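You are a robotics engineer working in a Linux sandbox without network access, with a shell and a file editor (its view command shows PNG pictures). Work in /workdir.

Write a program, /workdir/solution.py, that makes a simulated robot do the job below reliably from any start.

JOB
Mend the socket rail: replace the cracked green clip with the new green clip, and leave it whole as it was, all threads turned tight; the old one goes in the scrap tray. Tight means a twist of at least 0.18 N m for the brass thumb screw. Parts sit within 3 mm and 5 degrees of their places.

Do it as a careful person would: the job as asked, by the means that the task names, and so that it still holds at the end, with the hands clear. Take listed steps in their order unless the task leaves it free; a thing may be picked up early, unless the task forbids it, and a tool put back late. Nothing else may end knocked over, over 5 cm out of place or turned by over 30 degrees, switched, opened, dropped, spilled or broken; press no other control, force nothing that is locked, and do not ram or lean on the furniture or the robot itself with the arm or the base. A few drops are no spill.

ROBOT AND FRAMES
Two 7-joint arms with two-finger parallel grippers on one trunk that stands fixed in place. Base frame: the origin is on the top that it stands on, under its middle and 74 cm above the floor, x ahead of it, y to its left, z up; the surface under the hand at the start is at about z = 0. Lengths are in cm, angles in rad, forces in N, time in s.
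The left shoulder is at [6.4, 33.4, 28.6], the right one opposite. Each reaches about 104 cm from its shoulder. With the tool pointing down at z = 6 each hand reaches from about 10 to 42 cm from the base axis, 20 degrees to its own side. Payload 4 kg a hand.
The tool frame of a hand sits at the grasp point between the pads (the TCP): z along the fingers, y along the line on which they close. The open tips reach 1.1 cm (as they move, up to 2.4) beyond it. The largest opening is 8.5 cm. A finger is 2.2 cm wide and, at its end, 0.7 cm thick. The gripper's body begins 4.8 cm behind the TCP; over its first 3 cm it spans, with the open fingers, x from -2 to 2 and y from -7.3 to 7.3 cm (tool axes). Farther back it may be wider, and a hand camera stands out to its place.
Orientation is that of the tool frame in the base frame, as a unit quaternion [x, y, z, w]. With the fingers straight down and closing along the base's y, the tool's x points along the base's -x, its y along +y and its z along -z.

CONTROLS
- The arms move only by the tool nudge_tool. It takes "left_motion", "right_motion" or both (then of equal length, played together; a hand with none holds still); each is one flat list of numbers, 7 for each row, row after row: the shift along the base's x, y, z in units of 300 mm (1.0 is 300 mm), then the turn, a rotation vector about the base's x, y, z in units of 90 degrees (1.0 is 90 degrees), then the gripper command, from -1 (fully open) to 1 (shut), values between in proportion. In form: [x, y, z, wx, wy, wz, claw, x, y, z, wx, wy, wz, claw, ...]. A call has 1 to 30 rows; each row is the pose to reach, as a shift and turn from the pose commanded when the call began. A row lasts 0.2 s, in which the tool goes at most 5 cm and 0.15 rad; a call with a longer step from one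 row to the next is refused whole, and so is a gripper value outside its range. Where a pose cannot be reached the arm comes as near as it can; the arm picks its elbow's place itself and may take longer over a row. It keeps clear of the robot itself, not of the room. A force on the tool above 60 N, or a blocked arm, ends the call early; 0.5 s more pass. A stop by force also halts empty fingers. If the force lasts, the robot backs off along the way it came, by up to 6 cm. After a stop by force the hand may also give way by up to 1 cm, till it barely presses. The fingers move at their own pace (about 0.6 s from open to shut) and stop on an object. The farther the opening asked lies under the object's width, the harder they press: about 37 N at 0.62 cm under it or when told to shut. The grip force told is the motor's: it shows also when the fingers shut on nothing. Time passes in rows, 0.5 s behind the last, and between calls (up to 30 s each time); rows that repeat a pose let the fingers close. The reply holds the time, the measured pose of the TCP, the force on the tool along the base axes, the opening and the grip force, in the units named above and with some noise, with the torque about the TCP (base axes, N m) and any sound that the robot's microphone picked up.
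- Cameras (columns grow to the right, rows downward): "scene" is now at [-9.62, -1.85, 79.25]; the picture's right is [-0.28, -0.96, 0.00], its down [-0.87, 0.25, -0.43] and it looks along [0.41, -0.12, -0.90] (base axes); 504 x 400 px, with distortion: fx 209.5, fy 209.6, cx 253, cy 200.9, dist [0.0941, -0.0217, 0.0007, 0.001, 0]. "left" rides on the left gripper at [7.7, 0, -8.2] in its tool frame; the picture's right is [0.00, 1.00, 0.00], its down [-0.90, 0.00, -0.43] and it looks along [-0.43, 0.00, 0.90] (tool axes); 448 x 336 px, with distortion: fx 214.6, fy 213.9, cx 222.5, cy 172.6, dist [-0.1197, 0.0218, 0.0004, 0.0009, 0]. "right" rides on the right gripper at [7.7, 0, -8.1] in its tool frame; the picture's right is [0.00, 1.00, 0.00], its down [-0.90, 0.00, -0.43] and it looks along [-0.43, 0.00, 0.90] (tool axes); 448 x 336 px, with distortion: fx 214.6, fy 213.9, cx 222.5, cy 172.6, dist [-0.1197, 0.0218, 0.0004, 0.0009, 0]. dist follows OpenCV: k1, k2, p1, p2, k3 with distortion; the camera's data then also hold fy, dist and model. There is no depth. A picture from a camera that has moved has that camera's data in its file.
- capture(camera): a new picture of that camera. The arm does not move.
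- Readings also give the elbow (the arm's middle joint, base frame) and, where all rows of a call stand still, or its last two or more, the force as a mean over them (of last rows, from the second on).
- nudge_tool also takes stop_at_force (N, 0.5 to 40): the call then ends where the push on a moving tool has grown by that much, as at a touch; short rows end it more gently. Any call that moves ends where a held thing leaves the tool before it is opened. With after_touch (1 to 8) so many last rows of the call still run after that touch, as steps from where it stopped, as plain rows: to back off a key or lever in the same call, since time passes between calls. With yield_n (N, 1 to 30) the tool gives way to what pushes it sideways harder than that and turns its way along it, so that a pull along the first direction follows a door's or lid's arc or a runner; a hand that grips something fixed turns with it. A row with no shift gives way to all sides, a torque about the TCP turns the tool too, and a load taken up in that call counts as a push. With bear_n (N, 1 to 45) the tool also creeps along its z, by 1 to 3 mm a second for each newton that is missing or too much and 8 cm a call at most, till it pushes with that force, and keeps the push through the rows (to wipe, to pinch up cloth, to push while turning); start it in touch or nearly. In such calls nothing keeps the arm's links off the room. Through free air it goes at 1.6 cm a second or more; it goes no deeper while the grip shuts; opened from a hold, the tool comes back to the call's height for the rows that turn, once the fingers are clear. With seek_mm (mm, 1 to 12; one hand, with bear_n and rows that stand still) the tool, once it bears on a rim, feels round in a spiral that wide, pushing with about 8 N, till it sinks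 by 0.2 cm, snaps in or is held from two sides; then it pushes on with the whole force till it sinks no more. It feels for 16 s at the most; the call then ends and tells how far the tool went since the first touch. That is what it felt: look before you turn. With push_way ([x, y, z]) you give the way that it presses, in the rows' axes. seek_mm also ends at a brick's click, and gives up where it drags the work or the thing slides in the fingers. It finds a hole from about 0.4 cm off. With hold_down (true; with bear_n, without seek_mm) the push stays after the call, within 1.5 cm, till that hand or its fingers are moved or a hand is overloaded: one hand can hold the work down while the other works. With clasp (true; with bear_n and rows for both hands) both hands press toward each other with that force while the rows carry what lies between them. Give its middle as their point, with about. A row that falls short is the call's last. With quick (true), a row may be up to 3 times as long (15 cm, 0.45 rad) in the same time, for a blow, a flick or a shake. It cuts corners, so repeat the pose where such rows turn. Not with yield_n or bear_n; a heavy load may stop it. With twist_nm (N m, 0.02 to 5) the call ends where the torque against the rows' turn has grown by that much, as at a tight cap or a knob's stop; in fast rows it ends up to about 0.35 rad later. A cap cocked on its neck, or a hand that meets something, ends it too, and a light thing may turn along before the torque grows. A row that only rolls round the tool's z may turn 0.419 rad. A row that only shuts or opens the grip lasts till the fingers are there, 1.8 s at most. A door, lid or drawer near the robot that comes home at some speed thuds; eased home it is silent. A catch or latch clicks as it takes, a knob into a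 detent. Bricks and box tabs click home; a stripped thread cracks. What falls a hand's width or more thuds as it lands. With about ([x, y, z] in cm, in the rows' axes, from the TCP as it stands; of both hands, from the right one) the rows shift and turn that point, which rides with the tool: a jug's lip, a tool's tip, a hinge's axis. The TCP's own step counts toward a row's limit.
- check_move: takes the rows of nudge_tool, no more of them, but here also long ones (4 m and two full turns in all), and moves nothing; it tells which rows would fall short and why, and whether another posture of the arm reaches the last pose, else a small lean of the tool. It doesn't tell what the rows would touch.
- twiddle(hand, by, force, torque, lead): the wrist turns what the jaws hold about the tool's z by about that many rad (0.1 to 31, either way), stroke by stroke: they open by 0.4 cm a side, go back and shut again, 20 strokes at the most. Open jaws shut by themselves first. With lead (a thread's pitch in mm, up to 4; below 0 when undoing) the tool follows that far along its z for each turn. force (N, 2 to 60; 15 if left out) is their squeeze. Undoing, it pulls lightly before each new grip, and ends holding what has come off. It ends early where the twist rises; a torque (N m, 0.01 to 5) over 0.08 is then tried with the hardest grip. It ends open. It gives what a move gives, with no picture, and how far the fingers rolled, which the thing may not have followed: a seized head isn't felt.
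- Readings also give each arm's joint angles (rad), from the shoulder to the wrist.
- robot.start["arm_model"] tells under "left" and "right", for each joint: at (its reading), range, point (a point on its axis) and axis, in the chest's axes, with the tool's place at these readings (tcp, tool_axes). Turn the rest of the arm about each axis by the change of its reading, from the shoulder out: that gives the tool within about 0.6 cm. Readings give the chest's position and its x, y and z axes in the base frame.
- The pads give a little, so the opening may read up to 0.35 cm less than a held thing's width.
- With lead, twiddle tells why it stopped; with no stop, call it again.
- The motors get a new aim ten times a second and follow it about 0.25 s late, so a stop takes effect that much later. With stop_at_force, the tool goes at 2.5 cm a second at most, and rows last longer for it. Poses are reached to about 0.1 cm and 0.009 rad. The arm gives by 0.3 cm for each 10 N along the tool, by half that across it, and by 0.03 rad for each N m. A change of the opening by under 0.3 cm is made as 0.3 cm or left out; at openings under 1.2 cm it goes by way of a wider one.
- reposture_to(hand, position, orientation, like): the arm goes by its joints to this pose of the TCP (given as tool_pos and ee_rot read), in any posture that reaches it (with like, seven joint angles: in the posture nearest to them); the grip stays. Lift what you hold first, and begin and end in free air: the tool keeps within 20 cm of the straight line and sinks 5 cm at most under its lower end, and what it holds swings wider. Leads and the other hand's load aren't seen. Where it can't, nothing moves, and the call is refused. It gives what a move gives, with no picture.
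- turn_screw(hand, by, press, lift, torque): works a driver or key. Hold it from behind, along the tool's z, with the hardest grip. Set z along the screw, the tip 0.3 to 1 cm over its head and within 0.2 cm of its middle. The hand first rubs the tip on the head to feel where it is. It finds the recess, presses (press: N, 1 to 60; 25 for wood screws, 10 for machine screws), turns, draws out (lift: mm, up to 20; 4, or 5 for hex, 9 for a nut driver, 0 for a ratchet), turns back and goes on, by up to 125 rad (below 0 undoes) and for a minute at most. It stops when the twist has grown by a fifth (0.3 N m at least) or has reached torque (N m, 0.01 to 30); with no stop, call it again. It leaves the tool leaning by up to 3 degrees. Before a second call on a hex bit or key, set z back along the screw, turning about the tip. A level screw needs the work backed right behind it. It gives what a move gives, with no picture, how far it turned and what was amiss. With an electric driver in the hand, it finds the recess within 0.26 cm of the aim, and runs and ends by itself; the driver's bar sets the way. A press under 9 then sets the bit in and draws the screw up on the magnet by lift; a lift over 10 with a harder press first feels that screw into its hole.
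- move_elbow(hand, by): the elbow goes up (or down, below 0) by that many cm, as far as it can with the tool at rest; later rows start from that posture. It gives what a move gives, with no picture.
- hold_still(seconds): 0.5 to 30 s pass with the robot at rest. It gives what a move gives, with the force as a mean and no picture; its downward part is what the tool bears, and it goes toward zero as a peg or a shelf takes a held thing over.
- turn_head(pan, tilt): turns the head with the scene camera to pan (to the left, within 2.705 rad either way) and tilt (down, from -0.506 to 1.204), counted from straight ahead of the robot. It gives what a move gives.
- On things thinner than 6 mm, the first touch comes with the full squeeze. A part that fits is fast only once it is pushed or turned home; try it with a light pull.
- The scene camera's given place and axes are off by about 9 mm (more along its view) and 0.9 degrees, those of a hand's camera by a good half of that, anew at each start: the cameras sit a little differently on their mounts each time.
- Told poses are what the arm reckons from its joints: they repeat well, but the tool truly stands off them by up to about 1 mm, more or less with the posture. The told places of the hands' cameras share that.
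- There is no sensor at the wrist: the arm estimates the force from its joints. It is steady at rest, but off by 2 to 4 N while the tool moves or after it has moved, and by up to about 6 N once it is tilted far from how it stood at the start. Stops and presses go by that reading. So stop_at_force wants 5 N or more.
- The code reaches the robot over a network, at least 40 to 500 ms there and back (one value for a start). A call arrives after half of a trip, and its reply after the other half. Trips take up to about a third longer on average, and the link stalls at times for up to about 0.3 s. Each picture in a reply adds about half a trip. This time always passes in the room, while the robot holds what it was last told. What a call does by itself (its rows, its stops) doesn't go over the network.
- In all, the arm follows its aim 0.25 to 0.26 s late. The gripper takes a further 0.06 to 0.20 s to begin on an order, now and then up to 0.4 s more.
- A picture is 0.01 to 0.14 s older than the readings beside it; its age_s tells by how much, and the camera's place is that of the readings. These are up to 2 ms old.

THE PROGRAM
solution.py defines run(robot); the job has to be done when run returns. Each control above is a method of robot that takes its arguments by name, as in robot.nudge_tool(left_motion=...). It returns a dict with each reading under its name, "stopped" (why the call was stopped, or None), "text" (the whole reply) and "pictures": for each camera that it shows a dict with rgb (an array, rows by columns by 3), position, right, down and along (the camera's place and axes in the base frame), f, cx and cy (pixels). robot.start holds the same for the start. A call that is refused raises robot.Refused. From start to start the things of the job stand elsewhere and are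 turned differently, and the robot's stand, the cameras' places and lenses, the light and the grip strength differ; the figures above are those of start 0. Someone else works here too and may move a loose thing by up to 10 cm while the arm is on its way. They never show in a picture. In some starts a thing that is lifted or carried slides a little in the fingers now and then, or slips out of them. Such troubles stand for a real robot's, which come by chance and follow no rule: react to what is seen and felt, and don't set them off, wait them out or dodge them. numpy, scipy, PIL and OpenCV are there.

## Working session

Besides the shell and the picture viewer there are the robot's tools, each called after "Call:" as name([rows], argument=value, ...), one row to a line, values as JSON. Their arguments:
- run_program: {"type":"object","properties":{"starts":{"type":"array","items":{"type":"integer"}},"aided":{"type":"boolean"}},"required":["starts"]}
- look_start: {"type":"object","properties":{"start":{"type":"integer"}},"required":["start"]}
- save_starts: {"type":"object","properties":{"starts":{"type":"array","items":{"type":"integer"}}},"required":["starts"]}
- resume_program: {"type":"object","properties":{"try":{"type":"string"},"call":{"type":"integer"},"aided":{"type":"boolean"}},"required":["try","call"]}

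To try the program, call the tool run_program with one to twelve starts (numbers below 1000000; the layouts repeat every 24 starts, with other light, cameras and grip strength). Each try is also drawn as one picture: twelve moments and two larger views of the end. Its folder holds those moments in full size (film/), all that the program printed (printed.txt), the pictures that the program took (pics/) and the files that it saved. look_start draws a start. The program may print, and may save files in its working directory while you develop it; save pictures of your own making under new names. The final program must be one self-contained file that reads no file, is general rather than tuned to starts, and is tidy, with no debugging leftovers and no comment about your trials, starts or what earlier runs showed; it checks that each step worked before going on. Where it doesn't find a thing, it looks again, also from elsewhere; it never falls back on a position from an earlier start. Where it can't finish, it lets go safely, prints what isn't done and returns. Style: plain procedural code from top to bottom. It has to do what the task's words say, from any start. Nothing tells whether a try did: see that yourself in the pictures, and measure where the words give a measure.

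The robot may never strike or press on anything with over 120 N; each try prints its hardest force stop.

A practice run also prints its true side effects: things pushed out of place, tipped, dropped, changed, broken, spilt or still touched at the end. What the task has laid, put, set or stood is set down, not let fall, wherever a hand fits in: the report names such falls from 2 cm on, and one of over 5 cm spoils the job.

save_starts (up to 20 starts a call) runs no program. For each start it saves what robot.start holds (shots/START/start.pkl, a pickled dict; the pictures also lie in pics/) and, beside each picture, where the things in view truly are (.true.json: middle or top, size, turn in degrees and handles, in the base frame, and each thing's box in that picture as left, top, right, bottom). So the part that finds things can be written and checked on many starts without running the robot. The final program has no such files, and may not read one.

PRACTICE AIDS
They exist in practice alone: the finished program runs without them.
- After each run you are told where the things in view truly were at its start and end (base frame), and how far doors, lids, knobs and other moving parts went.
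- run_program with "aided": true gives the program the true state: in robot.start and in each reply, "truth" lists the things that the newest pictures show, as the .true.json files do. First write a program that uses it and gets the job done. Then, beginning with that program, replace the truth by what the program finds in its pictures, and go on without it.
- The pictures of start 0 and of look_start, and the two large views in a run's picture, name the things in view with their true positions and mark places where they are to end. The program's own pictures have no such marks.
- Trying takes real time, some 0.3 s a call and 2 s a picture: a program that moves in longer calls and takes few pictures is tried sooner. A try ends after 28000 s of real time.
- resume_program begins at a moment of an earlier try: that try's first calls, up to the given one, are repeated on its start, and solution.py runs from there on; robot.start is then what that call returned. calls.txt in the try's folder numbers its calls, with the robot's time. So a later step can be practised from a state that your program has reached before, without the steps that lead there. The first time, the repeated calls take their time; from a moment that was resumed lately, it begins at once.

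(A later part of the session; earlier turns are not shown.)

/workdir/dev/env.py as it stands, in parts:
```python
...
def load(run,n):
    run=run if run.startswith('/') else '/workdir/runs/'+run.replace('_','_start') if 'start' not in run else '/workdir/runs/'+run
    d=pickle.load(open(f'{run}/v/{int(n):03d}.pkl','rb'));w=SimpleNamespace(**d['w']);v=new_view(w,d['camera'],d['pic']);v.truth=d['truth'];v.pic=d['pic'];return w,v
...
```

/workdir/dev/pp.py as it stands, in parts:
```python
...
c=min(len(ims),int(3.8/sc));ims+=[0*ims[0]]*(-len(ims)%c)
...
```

Call:
run_program(starts=[536,537,538,539,540,541,542,543,544,545,546,547])

```text
start 536: the program ran to its end; ended at 885 s after 261 calls; force stops 0; side effects: none; picture: runs/049_start536/film.png
truly, at the start (base frame, cm): socket rail board middle [30.0, 39.8, 1.9], turned -90.0 degrees; red clip middle [30.2, 55.9, 3.6], turned -90.0 degrees; red-banded socket middle [30.2, 55.9, 5.6], turned -90.0 degrees; white clip middle [30.1, 52.1, 3.6], turned -90.0 degrees; white-banded socket middle [30.1, 52.1, 5.6], turned -90.0 degrees; yellow clip middle [30.1, 48.3, 3.6], turned -90.0 degrees; yellow-banded socket middle [30.1, 48.3, 5.6], turned -90.0 degrees; green clip middle [5.9, 43.8, 1.4], turned -110.0 degrees; green-banded socket middle [30.1, 44.4, 5.6], turned -90.0 degrees; orange clip middle [30.0, 40.6, 3.6], turned -90.0 degrees; orange-banded socket middle [30.0, 40.6, 5.6], turned -90.0 degrees; blue clip middle [30.0, 36.8, 3.6], turned -90.0 degrees; blue-banded socket middle [30.0, 36.8, 5.6], turned -90.0 degrees; end stop middle [30.0, 32.4, 3.0], turned -90.0 degrees; brass thumb screw middle [29.9, 31.3, 3.8], turned -90.0 degrees; cracked green clip middle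 [30.1, 44.4, 3.6], turned -90.0 degrees
truly, at the end (base frame, cm): socket rail board middle [30.0, 39.8, 1.9], turned -91.0 degrees; red clip middle [30.1, 55.9, 3.6], turned -91.0 degrees; red-banded socket middle [30.1, 55.9, 5.6], turned -91.0 degrees; white clip middle [30.1, 52.1, 3.6], turned -91.0 degrees; white-banded socket middle [30.1, 52.1, 5.6], turned -91.0 degrees; yellow clip middle [30.1, 48.3, 3.6], turned -91.0 degrees; yellow-banded socket middle [30.1, 48.3, 5.6], turned -91.0 degrees; green clip middle [30.0, 44.5, 3.6], turned -91.0 degrees; green-banded socket middle [30.1, 44.4, 5.6], turned -93.0 degrees; orange clip middle [30.0, 40.7, 3.6], turned -91.0 degrees; orange-banded socket middle [30.1, 40.7, 5.6], turned -91.0 degrees; blue clip middle [29.9, 36.8, 3.6], turned -91.0 degrees; blue-banded socket middle [29.8, 36.8, 5.6], turned -91.0 degrees; end stop middle [29.9, 32.4, 3.0], turned -91.0 degrees; brass thumb screw middle [29.9, 31.3, 3.8], turned 17.0 degrees; cracked green clip middle [15.4, -13.1, 1.8], turned 30.0 degrees
The socket rail is mended.

start 537: the program ran to its end; ended at 765 s after 252 calls; force stops 0; side effects: none; picture: runs/049_start537/film.png
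truly, at the start (base frame, cm): socket rail board middle [43.7, 34.0, 1.9], turned -129.0 degrees; red clip middle [53.9, 46.5, 3.6], turned -129.0 degrees; red-banded socket middle [53.9, 46.5, 5.6], turned -129.0 degrees; white clip middle [51.5, 43.5, 3.6], turned -129.0 degrees; white-banded socket middle [51.5, 43.5, 5.6], turned -129.0 degrees; yellow clip middle [49.1, 40.6, 3.6], turned -129.0 degrees; yellow-banded socket middle [49.1, 40.6, 5.6], turned -129.0 degrees; green clip middle [35.7, 48.2, 1.4], turned -137.0 degrees; green-banded socket middle [46.7, 37.6, 5.6], turned -129.0 degrees; orange clip middle [44.3, 34.7, 3.6], turned -129.0 degrees; orange-banded socket middle [44.3, 34.7, 5.6], turned -129.0 degrees; blue clip middle [41.8, 31.7, 3.6], turned -129.0 degrees; blue-banded socket middle [41.8, 31.7, 5.6], turned -129.0 degrees; end stop middle [39.0, 28.3, 3.0], turned -129.0 degrees; brass thumb screw middle [38.3, 27.4, 3.8], turned -129.0 degrees; cracked green clip middle [46.7, 37.6, 3.6], turned -129.0 degrees
truly, at the end (base frame, cm): socket rail board middle [43.7, 34.0, 1.9], turned -129.0 degrees; red clip middle [53.9, 46.5, 3.6], turned -129.0 degrees; red-banded socket middle [53.9, 46.5, 5.6], turned -129.0 degrees; white clip middle [51.5, 43.5, 3.6], turned -129.0 degrees; white-banded socket middle [51.5, 43.5, 5.6], turned -129.0 degrees; yellow clip middle [49.1, 40.6, 3.6], turned -129.0 degrees; yellow-banded socket middle [49.1, 40.6, 5.6], turned -129.0 degrees; green clip middle [46.7, 37.6, 3.6], turned -129.0 degrees; green-banded socket middle [46.7, 37.6, 5.6], turned -130.0 degrees; orange clip middle [44.3, 34.7, 3.6], turned -129.0 degrees; orange-banded socket middle [44.3, 34.6, 5.6], turned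 -129.0 degrees; blue clip middle [41.9, 31.7, 3.6], turned -130.0 degrees; blue-banded socket middle [41.9, 31.7, 5.6], turned -130.0 degrees; end stop middle [39.0, 28.3, 3.0], turned -131.0 degrees; brass thumb screw middle [38.3, 27.4, 3.8], turned -25.0 degrees; cracked green clip middle [16.9, 16.2, 1.8], turned -46.0 degrees
The socket rail is mended.

start 538: the program ran to its end; ended at 802 s after 275 calls; force stops 0; side effects: none; picture: runs/049_start538/film.png
truly, at the start (base frame, cm): socket rail board middle [30.8, -28.1, 1.9], turned -29.0 degrees; red clip middle [16.7, -20.3, 3.6], turned -29.0 degrees; red-banded socket middle [16.7, -20.3, 5.6], turned -29.0 degrees; white clip middle [20.1, -22.1, 3.6], turned -29.0 degrees; white-banded socket middle [20.1, -22.1, 5.6], turned -29.0 degrees; yellow clip middle [23.4, -24.0, 3.6], turned -29.0 degrees; yellow-banded socket middle [23.4, -24.0, 5.6], turned -29.0 degrees; green clip middle [1.9, -19.6, 1.4], turned -38.0 degrees; green-banded socket middle [26.7, -25.8, 5.6], turned -29.0 degrees; orange clip middle [30.1, -27.6, 3.6], turned -29.0 degrees; orange-banded socket middle [30.1, -27.6, 5.6], turned -29.0 degrees; blue clip middle [33.4, -29.5, 3.6], turned -29.0 degrees; blue-banded socket middle [33.4, -29.5, 5.6], turned -29.0 degrees; end stop middle [37.3, -31.6, 3.0], turned -29.0 degrees; brass thumb screw middle [38.3, -32.2, 3.8], turned -29.0 degrees; cracked green clip middle [26.7, -25.8, 3.6], turned -29.0 degrees
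truly, at the end (base frame, cm): socket rail board middle [30.8, -27.9, 1.9], turned -29.0 degrees; red clip middle [16.7, -20.2, 3.6], turned -29.0 degrees; red-banded socket middle [16.7, -20.2, 5.6], turned -29.0 degrees; white clip middle [20.1, -22.0, 3.6], turned -29.0 degrees; white-banded socket middle [20.1, -22.0, 5.6], turned -29.0 degrees; yellow clip middle [23.4, -23.9, 3.6], turned -29.0 degrees; yellow-banded socket middle [23.4, -23.9, 5.6], turned -29.0 degrees; green clip middle [26.7, -25.6, 3.6], turned -29.0 degrees; green-banded socket middle [26.7, -25.7, 5.6], turned -27.0 degrees; orange clip middle [30.1, -27.5, 3.6], turned -29.0 degrees; orange-banded socket middle [30.1, -27.4, 5.6], turned -29.0 degrees; blue clip middle [33.4, -29.3, 3.6], turned -29.0 degrees; blue-banded socket middle [33.4, -29.2, 5.6], turned -30.0 degrees; end stop middle [37.4, -31.5, 3.0], turned -29.0 degrees; brass thumb screw middle [38.3, -32.0, 3.8], turned 101.0 degrees; cracked green clip middle [48.7, -55.0, 1.8], turned -46.0 degrees
The socket rail is mended.

start 539: the program ran to its end; ended at 855 s after 261 calls; force stops 0; side effects: none; picture: runs/049_start539/film.png
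truly, at the start (base frame, cm): socket rail board middle [28.9, -18.9, 1.9], turned -65.0 degrees; red clip middle [22.2, -4.3, 3.6], turned -65.0 degrees; red-banded socket middle [22.2, -4.3, 5.6], turned -65.0 degrees; white clip middle [23.8, -7.7, 3.6], turned -65.0 degrees; white-banded socket middle [23.8, -7.7, 5.6], turned -65.0 degrees; yellow clip middle [25.4, -11.2, 3.6], turned -65.0 degrees; yellow-banded socket middle [25.4, -11.2, 5.6], turned -65.0 degrees; green clip middle [-8.0, -17.2, 1.4], turned -72.0 degrees; green-banded socket middle [27.0, -14.7, 5.6], turned -65.0 degrees; orange clip middle [28.6, -18.1, 3.6], turned -65.0 degrees; orange-banded socket middle [28.6, -18.1, 5.6], turned -65.0 degrees; blue clip middle [30.2, -21.6, 3.6], turned -65.0 degrees; blue-banded socket middle [30.2, -21.6, 5.6], turned -65.0 degrees; end stop middle [32.0, -25.6, 3.0], turned -65.0 degrees; brass thumb screw middle [32.5, -26.6, 3.8], turned -65.0 degrees; cracked green clip middle [27.0, -14.7, 3.6], turned -65.0 degrees
truly, at the end (base frame, cm): socket rail board middle [29.1, -18.7, 1.9], turned -65.0 degrees; red clip middle [22.4, -4.1, 3.6], turned -65.0 degrees; red-banded socket middle [22.4, -4.1, 5.6], turned -64.0 degrees; white clip middle [24.0, -7.6, 3.6], turned -66.0 degrees; white-banded socket middle [24.0, -7.5, 5.6], turned -65.0 degrees; yellow clip middle [25.6, -11.0, 3.6], turned -65.0 degrees; yellow-banded socket middle [25.6, -10.9, 5.6], turned -64.0 degrees; green clip middle [27.2, -14.5, 3.6], turned -66.0 degrees; green-banded socket middle [27.2, -14.4, 5.6], turned -66.0 degrees; orange clip middle [28.7, -18.0, 3.6], turned -65.0 degrees; orange-banded socket middle [28.7, -17.9, 5.6], turned -65.0 degrees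; blue clip middle [30.3, -21.4, 3.6], turned -65.0 degrees; blue-banded socket middle [30.2, -21.5, 5.6], turned -65.0 degrees; end stop middle [32.1, -25.5, 3.0], turned -66.0 degrees; brass thumb screw middle [32.7, -26.5, 3.8], turned 61.0 degrees; cracked green clip middle [41.4, -47.9, 1.8], turned -45.0 degrees
The socket rail is mended.

start 540: the program ran to its end; ended at 832 s after 278 calls; force stops 0; side effects: none; picture: runs/049_start540/film.png
truly, at the start (base frame, cm): socket rail board middle [27.7, -26.8, 1.9], turned -76.0 degrees; red clip middle [23.8, -11.2, 3.6], turned -76.0 degrees; red-banded socket middle [23.8, -11.2, 5.6], turned -76.0 degrees; white clip middle [24.7, -14.8, 3.6], turned -76.0 degrees; white-banded socket middle [24.7, -14.8, 5.6], turned -76.0 degrees; yellow clip middle [25.6, -18.5, 3.6], turned -76.0 degrees; yellow-banded socket middle [25.6, -18.5, 5.6], turned -76.0 degrees; green clip middle [6.4, -9.0, 1.4], turned -67.0 degrees; green-banded socket middle [26.6, -22.2, 5.6], turned -76.0 degrees; orange clip middle [27.5, -25.9, 3.6], turned -76.0 degrees; orange-banded socket middle [27.5, -25.9, 5.6], turned -76.0 degrees; blue clip middle [28.5, -29.6, 3.6], turned -76.0 degrees; blue-banded socket middle [28.5, -29.6, 5.6], turned -76.0 degrees; end stop middle [29.6, -33.9, 3.0], turned -76.0 degrees; brass thumb screw middle [29.8, -35.0, 3.8], turned -76.0 degrees; cracked green clip middle [26.6, -22.2, 3.6], turned -76.0 degrees
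truly, at the end (base frame, cm): socket rail board middle [27.7, -26.8, 1.9], turned -76.0 degrees; red clip middle [23.9, -11.2, 3.6], turned -76.0 degrees; red-banded socket middle [23.9, -11.2, 5.6], turned -76.0 degrees; white clip middle [24.8, -14.9, 3.6], turned -76.0 degrees; white-banded socket middle [24.8, -14.9, 5.6], turned -76.0 degrees; yellow clip middle [25.7, -18.6, 3.6], turned -76.0 degrees; yellow-banded socket middle [25.7, -18.6, 5.6], turned -76.0 degrees; green clip middle [26.6, -22.3, 3.6], turned -76.0 degrees; green-banded socket middle [26.6, -22.3, 5.6], turned -76.0 degrees; orange clip middle [27.5, -26.0, 3.6], turned -76.0 degrees; orange-banded socket middle [27.5, -26.0, 5.6], turned -76.0 degrees; blue clip middle [28.4, -29.7, 3.6], turned -76.0 degrees; blue-banded socket middle [28.4, -29.8, 5.6], turned -77.0 degrees; end stop middle [29.5, -34.1, 3.0], turned -77.0 degrees; brass thumb screw middle [29.7, -35.1, 3.8], turned 63.0 degrees; cracked green clip middle [48.6, -55.1, 1.8], turned -45.0 degrees
The socket rail is mended.

start 541: the program ran to its end; ended at 836 s after 255 calls; force stops 0; side effects: none; picture: runs/049_start541/film.png
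truly, at the start (base frame, cm): socket rail board middle [35.3, 30.0, 1.9], turned -120.0 degrees; red clip middle [43.3, 44.1, 3.6], turned -120.0 degrees; red-banded socket middle [43.3, 44.1, 5.6], turned -120.0 degrees; white clip middle [41.4, 40.7, 3.6], turned -120.0 degrees; white-banded socket middle [41.4, 40.7, 5.6], turned -120.0 degrees; yellow clip middle [39.5, 37.4, 3.6], turned -120.0 degrees; yellow-banded socket middle [39.5, 37.4, 5.6], turned -120.0 degrees; green clip middle [22.6, 43.7, 1.4], turned -90.0 degrees; green-banded socket middle [37.6, 34.1, 5.6], turned -120.0 degrees; orange clip middle [35.8, 30.8, 3.6], turned -120.0 degrees; orange-banded socket middle [35.8, 30.8, 5.6], turned -120.0 degrees; blue clip middle [33.9, 27.5, 3.6], turned -120.0 degrees; blue-banded socket middle [33.9, 27.5, 5.6], turned -120.0 degrees; end stop middle [31.7, 23.6, 3.0], turned -120.0 degrees; brass thumb screw middle [31.2, 22.7, 3.8], turned -120.0 degrees; cracked green clip middle [37.6, 34.1, 3.6], turned -120.0 degrees
truly, at the end (base frame, cm): socket rail board middle [35.4, 30.0, 1.9], turned -120.0 degrees; red clip middle [43.3, 44.0, 3.6], turned -120.0 degrees; red-banded socket middle [43.3, 44.0, 5.6], turned -120.0 degrees; white clip middle [41.4, 40.7, 3.6], turned -120.0 degrees; white-banded socket middle [41.4, 40.7, 5.6], turned -120.0 degrees; yellow clip middle [39.5, 37.4, 3.6], turned -120.0 degrees; yellow-banded socket middle [39.5, 37.4, 5.6], turned -120.0 degrees; green clip middle [37.7, 34.0, 3.6], turned -120.0 degrees; green-banded socket middle [37.7, 34.0, 5.6], turned -120.0 degrees; orange clip middle [35.8, 30.7, 3.6], turned -120.0 degrees; orange-banded socket middle [35.9, 30.6, 5.6], turned -119.0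 degrees; blue clip middle [33.9, 27.3, 3.6], turned -120.0 degrees; blue-banded socket middle [33.8, 27.3, 5.6], turned -119.0 degrees; end stop middle [31.6, 23.5, 3.0], turned -119.0 degrees; brass thumb screw middle [31.2, 22.6, 3.8], turned 34.0 degrees; cracked green clip middle [14.4, 10.0, 1.8], turned -73.0 degrees
The socket rail is mended.

start 542: the program ran to its end; ended at 934 s after 294 calls; force stops 0; side effects: none; picture: runs/049_start542/film.png
truly, at the start (base frame, cm): socket rail board middle [26.2, 20.0, 1.9], turned -115.0 degrees; red clip middle [32.9, 34.6, 3.6], turned -115.0 degrees; red-banded socket middle [32.9, 34.6, 5.6], turned -115.0 degrees; white clip middle [31.3, 31.1, 3.6], turned -115.0 degrees; white-banded socket middle [31.3, 31.1, 5.6], turned -115.0 degrees; yellow clip middle [29.7, 27.7, 3.6], turned -115.0 degrees; yellow-banded socket middle [29.7, 27.7, 5.6], turned -115.0 degrees; green-banded socket middle [28.1, 24.2, 5.6], turned -115.0 degrees; orange clip middle [26.5, 20.8, 3.6], turned -115.0 degrees; orange-banded socket middle [26.5, 20.8, 5.6], turned -115.0 degrees; blue clip middle [24.9, 17.3, 3.6], turned -115.0 degrees; blue-banded socket middle [24.9, 17.3, 5.6], turned -115.0 degrees; end stop middle [23.1, 13.3, 3.0], turned -115.0 degrees; brass thumb screw middle [22.6, 12.3, 3.8], turned -115.0 degrees; cracked green clip middle [28.1, 24.2, 3.6], turned -115.0 degrees; scrap tray top [15.5, -13.0, 0.4], turned -90.0 degrees
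truly, at the end (base frame, cm): socket rail board middle [26.2, 20.0, 1.9], turned -115.0 degrees; red clip middle [33.0, 34.6, 3.6], turned -115.0 degrees; red-banded socket middle [33.0, 34.6, 5.6], turned -115.0 degrees; white clip middle [31.3, 31.1, 3.6], turned -115.0 degrees; white-banded socket middle [31.3, 31.1, 5.6], turned -115.0 degrees; yellow clip middle [29.7, 27.7, 3.6], turned -115.0 degrees; yellow-banded socket middle [29.7, 27.7, 5.6], turned -115.0 degrees; green clip middle [28.2, 24.2, 3.6], turned -115.0 degrees; green-banded socket middle [28.3, 24.2, 5.6], turned -114.0 degrees; orange clip middle [26.6, 20.8, 3.6], turned -115.0 degrees; orange-banded socket middle [26.6, 20.7, 5.6], turned -116.0 degrees; blue clip middle [24.9, 17.3, 3.6], turned -115.0 degrees; blue-banded socket middle [24.8, 17.3, 5.6], turned -115.0 degrees; end stop middle [23.0, 13.2, 3.0], turned -115.0 degrees; brass thumb screw middle [22.6, 12.3, 3.8], turned 35.0 degrees; cracked green clip middle [15.0, -13.0, 1.8], turned -30.0 degrees
The socket rail is mended.

start 543: the program ran to its end; ended at 786 s after 267 calls; force stops 0; side effects: none; picture: runs/049_start543/film.png
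truly, at the start (base frame, cm): socket rail board middle [23.3, 12.4, 1.9], turned -98.0 degrees; red clip middle [25.5, 28.4, 3.6], turned -98.0 degrees; red-banded socket middle [25.5, 28.4, 5.6], turned -98.0 degrees; white clip middle [25.0, 24.6, 3.6], turned -98.0 degrees; white-banded socket middle [25.0, 24.6, 5.6], turned -98.0 degrees; yellow clip middle [24.5, 20.8, 3.6], turned -98.0 degrees; yellow-banded socket middle [24.5, 20.8, 5.6], turned -98.0 degrees; green clip middle [8.5, 10.0, 1.4], turned -85.0 degrees; green-banded socket middle [23.9, 17.1, 5.6], turned -98.0 degrees; orange clip middle [23.4, 13.3, 3.6], turned -98.0 degrees; orange-banded socket middle [23.4, 13.3, 5.6], turned -98.0 degrees; blue clip middle [22.9, 9.5, 3.6], turned -98.0 degrees; blue-banded socket middle [22.9, 9.5, 5.6], turned -98.0 degrees; end stop middle [22.2, 5.1, 3.0], turned -98.0 degrees; brass thumb screw middle [22.1, 4.0, 3.8], turned -98.0 degrees; cracked green clip middle [23.9, 17.1, 3.6], turned -98.0 degrees
truly, at the end (base frame, cm): socket rail board middle [23.3, 12.5, 1.9], turned -98.0 degrees; red clip middle [25.5, 28.4, 3.6], turned -98.0 degrees; red-banded socket middle [25.5, 28.4, 5.6], turned -98.0 degrees; white clip middle [25.0, 24.6, 3.6], turned -98.0 degrees; white-banded socket middle [25.0, 24.6, 5.6], turned -98.0 degrees; yellow clip middle [24.4, 20.9, 3.6], turned -98.0 degrees; yellow-banded socket middle [24.4, 20.9, 5.6], turned -98.0 degrees; green clip middle [23.9, 17.1, 3.6], turned -98.0 degrees; green-banded socket middle [23.9, 17.1, 5.6], turned -100.0 degrees; orange clip middle [23.4, 13.3, 3.6], turned -98.0 degrees; orange-banded socket middle [23.4, 13.4, 5.6], turned -98.0 degrees; blue clip middle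 [22.9, 9.5, 3.6], turned -100.0 degrees; blue-banded socket middle [22.8, 9.5, 5.6], turned -100.0 degrees; end stop middle [22.2, 5.1, 3.0], turned -101.0 degrees; brass thumb screw middle [22.1, 4.0, 3.8], turned 50.0 degrees; cracked green clip middle [16.0, -16.8, 1.8], turned -14.0 degrees
The socket rail is mended.

start 544: the program ran to its end; ended at 780 s after 252 calls; force stops 0; side effects: none; picture: runs/049_start544/film.png
truly, at the start (base frame, cm): socket rail board middle [42.0, 34.3, 1.9], turned -133.0 degrees; red clip middle [52.9, 46.1, 3.6], turned -133.0 degrees; red-banded socket middle [52.9, 46.1, 5.6], turned -133.0 degrees; white clip middle [50.3, 43.3, 3.6], turned -133.0 degrees; white-banded socket middle [50.3, 43.3, 5.6], turned -133.0 degrees; yellow clip middle [47.7, 40.5, 3.6], turned -133.0 degrees; yellow-banded socket middle [47.7, 40.5, 5.6], turned -133.0 degrees; green clip middle [33.6, 51.3, 1.4], turned -142.0 degrees; green-banded socket middle [45.2, 37.8, 5.6], turned -133.0 degrees; orange clip middle [42.6, 35.0, 3.6], turned -133.0 degrees; orange-banded socket middle [42.6, 35.0, 5.6], turned -133.0 degrees; blue clip middle [40.0, 32.2, 3.6], turned -133.0 degrees; blue-banded socket middle [40.0, 32.2, 5.6], turned -133.0 degrees; end stop middle [36.9, 28.9, 3.0], turned -133.0 degrees; brass thumb screw middle [36.2, 28.1, 3.8], turned -133.0 degrees; cracked green clip middle [45.2, 37.8, 3.6], turned -133.0 degrees
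truly, at the end (base frame, cm): socket rail board middle [41.9, 34.4, 1.9], turned -133.0 degrees; red clip middle [52.9, 46.2, 3.6], turned -133.0 degrees; red-banded socket middle [52.9, 46.2, 5.6], turned -133.0 degrees; white clip middle [50.3, 43.4, 3.6], turned -133.0 degrees; white-banded socket middle [50.3, 43.4, 5.6], turned -133.0 degrees; yellow clip middle [47.7, 40.6, 3.6], turned -133.0 degrees; yellow-banded socket middle [47.7, 40.6, 5.6], turned -133.0 degrees; green clip middle [45.1, 37.8, 3.6], turned -133.0 degrees; green-banded socket middle [45.2, 37.8, 5.6], turned -128.0 degrees; orange clip middle [42.5, 35.0, 3.6], turned -133.0 degrees; orange-banded socket middle [42.5, 35.1, 5.6], turned -133.0 degrees; blue clip middle [40.0, 32.2, 3.6], turned -133.0 degrees; blue-banded socket middle [40.0, 32.2, 5.6], turned -133.0 degrees; end stop middle [36.9, 28.9, 3.0], turned -134.0 degrees; brass thumb screw middle [36.2, 28.1, 3.8], turned -27.0 degrees; cracked green clip middle [17.8, 19.0, 1.8], turned -143.0 degrees
The socket rail is mended.

start 545: the program ran to its end; ended at 837 s after 274 calls; force stops 0; side effects: none; picture: runs/049_start545/film.png
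truly, at the start (base frame, cm): socket rail board middle [27.6, -26.2, 1.9], turned -14.0 degrees; red clip middle [11.9, -22.4, 3.6], turned -14.0 degrees; red-banded socket middle [11.9, -22.4, 5.6], turned -14.0 degrees; white clip middle [15.6, -23.3, 3.6], turned -14.0 degrees; white-banded socket middle [15.6, -23.3, 5.6], turned -14.0 degrees; yellow clip middle [19.3, -24.2, 3.6], turned -14.0 degrees; yellow-banded socket middle [19.3, -24.2, 5.6], turned -14.0 degrees; green clip middle [-1.3, -11.5, 1.4], turned -32.0 degrees; green-banded socket middle [23.0, -25.1, 5.6], turned -14.0 degrees; orange clip middle [26.7, -26.0, 3.6], turned -14.0 degrees; orange-banded socket middle [26.7, -26.0, 5.6], turned -14.0 degrees; blue clip middle [30.4, -26.9, 3.6], turned -14.0 degrees; blue-banded socket middle [30.4, -26.9, 5.6], turned -14.0 degrees; end stop middle [34.8, -28.0, 3.0], turned -14.0 degrees; brass thumb screw middle [35.8, -28.2, 3.8], turned -14.0 degrees; cracked green clip middle [23.0, -25.1, 3.6], turned -14.0 degrees
truly, at the end (base frame, cm): socket rail board middle [27.5, -26.0, 1.9], turned -13.0 degrees; red clip middle [11.8, -22.3, 3.6], turned -13.0 degrees; red-banded socket middle [11.9, -22.3, 5.6], turned -11.0 degrees; white clip middle [15.5, -23.1, 3.6], turned -13.0 degrees; white-banded socket middle [15.5, -23.2, 5.6], turned -14.0 degrees; yellow clip middle [19.3, -24.0, 3.6], turned -13.0 degrees; yellow-banded socket middle [19.4, -24.0, 5.6], turned -12.0 degrees; green clip middle [23.0, -24.9, 3.6], turned -13.0 degrees; green-banded socket middle [23.0, -24.9, 5.6], turned -13.0 degrees; orange clip middle [26.7, -25.8, 3.6], turned -13.0 degrees; orange-banded socket middle [26.8, -25.8, 5.6], turned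 -11.0 degrees; blue clip middle [30.4, -26.7, 3.6], turned -13.0 degrees; blue-banded socket middle [30.4, -26.7, 5.6], turned -12.0 degrees; end stop middle [34.7, -27.7, 3.0], turned -14.0 degrees; brass thumb screw middle [35.8, -28.0, 3.8], turned 76.0 degrees; cracked green clip middle [48.6, -55.1, 1.8], turned -45.0 degrees
The socket rail is mended.

start 546: the program ran to its end; ended at 944 s after 283 calls; force stops 0; side effects: none; picture: runs/049_start546/film.png
truly, at the start (base frame, cm): socket rail board middle [25.6, 24.8, 1.9], turned -119.0 degrees; red clip middle [33.3, 38.9, 3.6], turned -119.0 degrees; red-banded socket middle [33.3, 38.9, 5.6], turned -119.0 degrees; white clip middle [31.5, 35.6, 3.6], turned -119.0 degrees; white-banded socket middle [31.5, 35.6, 5.6], turned -119.0 degrees; yellow clip middle [29.6, 32.3, 3.6], turned -119.0 degrees; yellow-banded socket middle [29.6, 32.3, 5.6], turned -119.0 degrees; green clip middle [21.9, 50.8, 1.4], turned -64.0 degrees; green-banded socket middle [27.8, 28.9, 5.6], turned -119.0 degrees; orange clip middle [26.0, 25.6, 3.6], turned -119.0 degrees; orange-banded socket middle [26.0, 25.6, 5.6], turned -119.0 degrees; blue clip middle [24.1, 22.3, 3.6], turned -119.0 degrees; blue-banded socket middle [24.1, 22.3, 5.6], turned -119.0 degrees; end stop middle [22.0, 18.4, 3.0], turned -119.0 degrees; brass thumb screw middle [21.5, 17.4, 3.8], turned -119.0 degrees; cracked green clip middle [27.8, 28.9, 3.6], turned -119.0 degrees
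truly, at the end (base frame, cm): socket rail board middle [25.5, 24.8, 1.9], turned -119.0 degrees; red clip middle [33.3, 38.9, 3.6], turned -119.0 degrees; red-banded socket middle [33.3, 38.9, 5.6], turned -119.0 degrees; white clip middle [31.4, 35.6, 3.6], turned -119.0 degrees; white-banded socket middle [31.4, 35.6, 5.6], turned -119.0 degrees; yellow clip middle [29.6, 32.2, 3.6], turned -119.0 degrees; yellow-banded socket middle [29.6, 32.2, 5.6], turned -119.0 degrees; green clip middle [27.8, 28.9, 3.6], turned -119.0 degrees; green-banded socket middle [27.8, 28.9, 5.6], turned -119.0 degrees; orange clip middle [25.9, 25.6, 3.6], turned -119.0 degrees; orange-banded socket middle [25.8, 25.6, 5.6], turned -119.0 degrees; blue clip middle [24.1, 22.2, 3.6], turned -119.0 degrees; blue-banded socket middle [24.1, 22.2, 5.6], turned -119.0 degrees; end stop middle [21.9, 18.2, 3.0], turned -120.0 degrees; brass thumb screw middle [21.4, 17.4, 3.8], turned -11.0 degrees; cracked green clip middle [15.1, -13.1, 1.8], turned 31.0 degrees
The socket rail is mended.

start 547: the program ran to its end; ended at 957 s after 342 calls; force stops 0; side effects: none; picture: runs/049_start547/film.png
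truly, at the start (base frame, cm): socket rail board middle [22.5, -32.8, 1.9], turned -41.0 degrees; red clip middle [10.4, -22.3, 3.6], turned -41.0 degrees; red-banded socket middle [10.4, -22.3, 5.6], turned -41.0 degrees; white clip middle [13.3, -24.8, 3.6], turned -41.0 degrees; white-banded socket middle [13.3, -24.8, 5.6], turned -41.0 degrees; yellow clip middle [16.1, -27.3, 3.6], turned -41.0 degrees; yellow-banded socket middle [16.1, -27.3, 5.6], turned -41.0 degrees; green clip middle [-3.5, -14.6, 1.4], turned -69.0 degrees; green-banded socket middle [19.0, -29.8, 5.6], turned -41.0 degrees; orange clip middle [21.9, -32.3, 3.6], turned -41.0 degrees; orange-banded socket middle [21.9, -32.3, 5.6], turned -41.0 degrees; blue clip middle [24.8, -34.8, 3.6], turned -41.0 degrees; blue-banded socket middle [24.8, -34.8, 5.6], turned -41.0 degrees; end stop middle [28.1, -37.7, 3.0], turned -41.0 degrees; brass thumb screw middle [28.9, -38.4, 3.8], turned -41.0 degrees; cracked green clip middle [19.0, -29.8, 3.6], turned -41.0 degrees
truly, at the end (base frame, cm): socket rail board middle [22.3, -32.9, 1.9], turned -41.0 degrees; red clip middle [10.2, -22.2, 3.6], turned -41.0 degrees; red-banded socket middle [10.3, -22.2, 5.6], turned -41.0 degrees; white clip middle [13.1, -24.7, 3.6], turned -41.0 degrees; white-banded socket middle [13.1, -24.8, 5.6], turned -41.0 degrees; yellow clip middle [16.0, -27.2, 3.6], turned -41.0 degrees; yellow-banded socket middle [16.0, -27.3, 5.6], turned -41.0 degrees; green clip middle [18.8, -29.8, 3.6], turned -41.0 degrees; green-banded socket middle [18.7, -29.8, 5.6], turned -42.0 degrees; orange clip middle [21.6, -32.3, 3.6], turned -41.0 degrees; orange-banded socket middle [21.6, -32.4, 5.6], turned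 -42.0 degrees; blue clip middle [24.5, -34.8, 3.6], turned -41.0 degrees; blue-banded socket middle [24.5, -34.8, 5.6], turned -41.0 degrees; end stop middle [27.9, -37.8, 3.0], turned -41.0 degrees; brass thumb screw middle [28.6, -38.5, 3.8], turned 109.0 degrees; cracked green clip middle [48.5, -54.7, 1.8], turned 75.0 degrees
The socket rail is mended.
```

```bash
cd /workdir && cat dev/pp.py && python - <<'E'
import glob,json,re,numpy as np,pickle
for d in sorted(glob.glob('runs/04[89]_start*')):
    calls=[l.split() for l in open(d+'/calls.txt')]
    caps=[c for c in calls if c[-1]=='capture']
    print(d[5:],len(calls),'captures',len(caps),'twiddles',sum(c[-1]=='twiddle' for c in calls))
print()
for d in sorted(glob.glob('runs/03[01]_start*')+glob.glob('runs/04[567]_start*')+glob.glob('runs/027_start*')):
    o=[]
    for f in sorted(glob.glob(d+'/v/*.pkl')):
        v=pickle.load(open(f,'rb'));T=v['truth'];on=v['w']['on']
        s=T.get('green-banded socket');c=T.get('green clip' if on.get('green socket')=='new' else 'cracked green clip')
        if s and c and on.get('green socket') in('new','cracked'):
            x=(on['green socket'][0]+on[on['green socket']][0],round(s['yaw']-c['yaw']))
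            if not o or o[-1]!=x:o.append(x)
    print(d[5:],' '.join('%s%+d'%x for x in o)[:200])
E
```

```text
# pp.py rundir first last : the program's own pictures as a sheet
import sys,glob,os,cv2,numpy as np
from PIL import Image
fs=[f for f in sorted(glob.glob('/workdir/runs/%s/pics/*.png'%sys.argv[1].replace('_','_start'))) if int(sys.argv[2])<=int(os.path.basename(f)[:3])<=int(sys.argv[3])]
sc=float(os.environ.get('SC',.75));ims=[]
for f in fs:
    im=cv2.resize(np.array(Image.open(f).convert('RGB')),(int(448*sc),int(336*sc)));cv2.putText(im,os.path.basename(f)[:5],(4,16),0,.55,(255,0,255),2);ims.append(im)
c=min(len(ims),int(3.8/sc));ims+=[0*ims[0]]*(-len(ims)%c)
Image.fromarray(np.vstack([np.hstack(ims[k:k+c]) for k in range(0,len(ims),c)])).save('/workdir/pics/a.png')
048_start524 290 captures 48 twiddles 9
048_start525 285 captures 44 twiddles 9
048_start526 285 captures 47 twiddles 9
048_start527 274 captures 46 twiddles 9
048_start528 254 captures 45 twiddles 9
048_start529 323 captures 55 twiddles 9
048_start530 260 captures 44 twiddles 9
048_start531 247 captures 44 twiddles 9
048_start532 279 captures 49 twiddles 9
048_start533 279 captures 44 twiddles 9
048_start534 283 captures 46 twiddles 9
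048_start535 264 captures 44 twiddles 9
049_start536 261 captures 45 twiddles 9
049_start537 252 captures 44 twiddles 9
049_start538 275 captures 46 twiddles 9
049_start539 261 captures 45 twiddles 9
049_start540 278 captures 44 twiddles 9
049_start541 255 captures 44 twiddles 9
049_start542 294 captures 46 twiddles 9
049_start543 267 captures 44 twiddles 9
049_start544 252 captures 44 twiddles 9
049_start545 274 captures 44 twiddles 9
049_start546 283 captures 44 twiddles 9
049_start547 342 captures 62 twiddles 9

027_start240 cb+0
027_start241 cb+0 cb-1 cb+0
027_start242 cb+0 cb+1 cb+0 cb+1 cb+0 cb+1
027_start243 cb+0 cb-1 cb+0 cb+1
027_start248 cb+0 cb-1 cb+0 cb+1
027_start249 cb+0
027_start250 cb+0
027_start252 cb+0 cb-1 cb+0
027_start253 cb+0
027_start255 cb+0
027_start256 cb+0 cb-1
027_start260 cb+0 cb-1 cb+0
030_start360 cb+0 cb+1 nt+4 nt+5 nl+5 nb+5
030_start361 cb+0 cb+1 nt+1 nt+3 nl+3 nb+3 nb+2 nb+4
030_start362 cb+0 cb-1 nt+0 nr+0 nb+0
030_start363 cb+0 nt-1 nr-2 nb-2 nb-1 nb-2 nb-1
030_start368 cb+0 cb-1 cb+0 nt-1 nb-1 nt-1 nr-25 nt-22 nt-19 nt-13 nt+3 nr-8 nb-8 nr-7 nb-8 nb-10 nb-8 nb-7 nb-8
030_start369 cb+0 cb-1 nt-1 nr+0 nb+0
030_start370 cb+0 nt-2 nr-1 nb-1
030_start372 cb+0 nt-3 nt-2 nl-2 nb-2
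030_start373 cb+0 nt+0 nr+0 nb+0
030_start375 cb+0 cb-1 nt-3 nt-2 nl-3 nb-3 nb-4 nb-3
030_start376 cb+0 nt-2 nl-2 nb-2
030_start380 cb+0 nt+0 nr+1 nb+1 nb+0
031_start368 nt-1 nb-2 nr-3 nb-3 nb-2 nb-3
045_start516 cb+0 nt+1 nt+2 nl+1 nb+2 nb+1 nb+2 nb+1
046_start115 cb+0
046_start372 cb+0 nt+1 nt+2 nl+1 nb+1
046_start500 cb+0 nt+2 nr+2 nb+1
046_start516 cb+0 nt+2 nt+3 nl+3 nb+3 nb+4 nb+3 nb+4
047_start115 cb+0 cb-1 nt-1 nl-1 nb-1 nb-2
047_start516 cb+0 nt+0 nl+0 nb+0 nb-1 nb+3
```

```bash
cd /workdir && SC=0.42 python dev/pp.py 048_529 1 999 && cp pics/a.png pics/s529.png && SC=0.42 python dev/pp.py 049_547 1 999 && cp pics/a.png pics/s547.png
```

```text
(no output)
```

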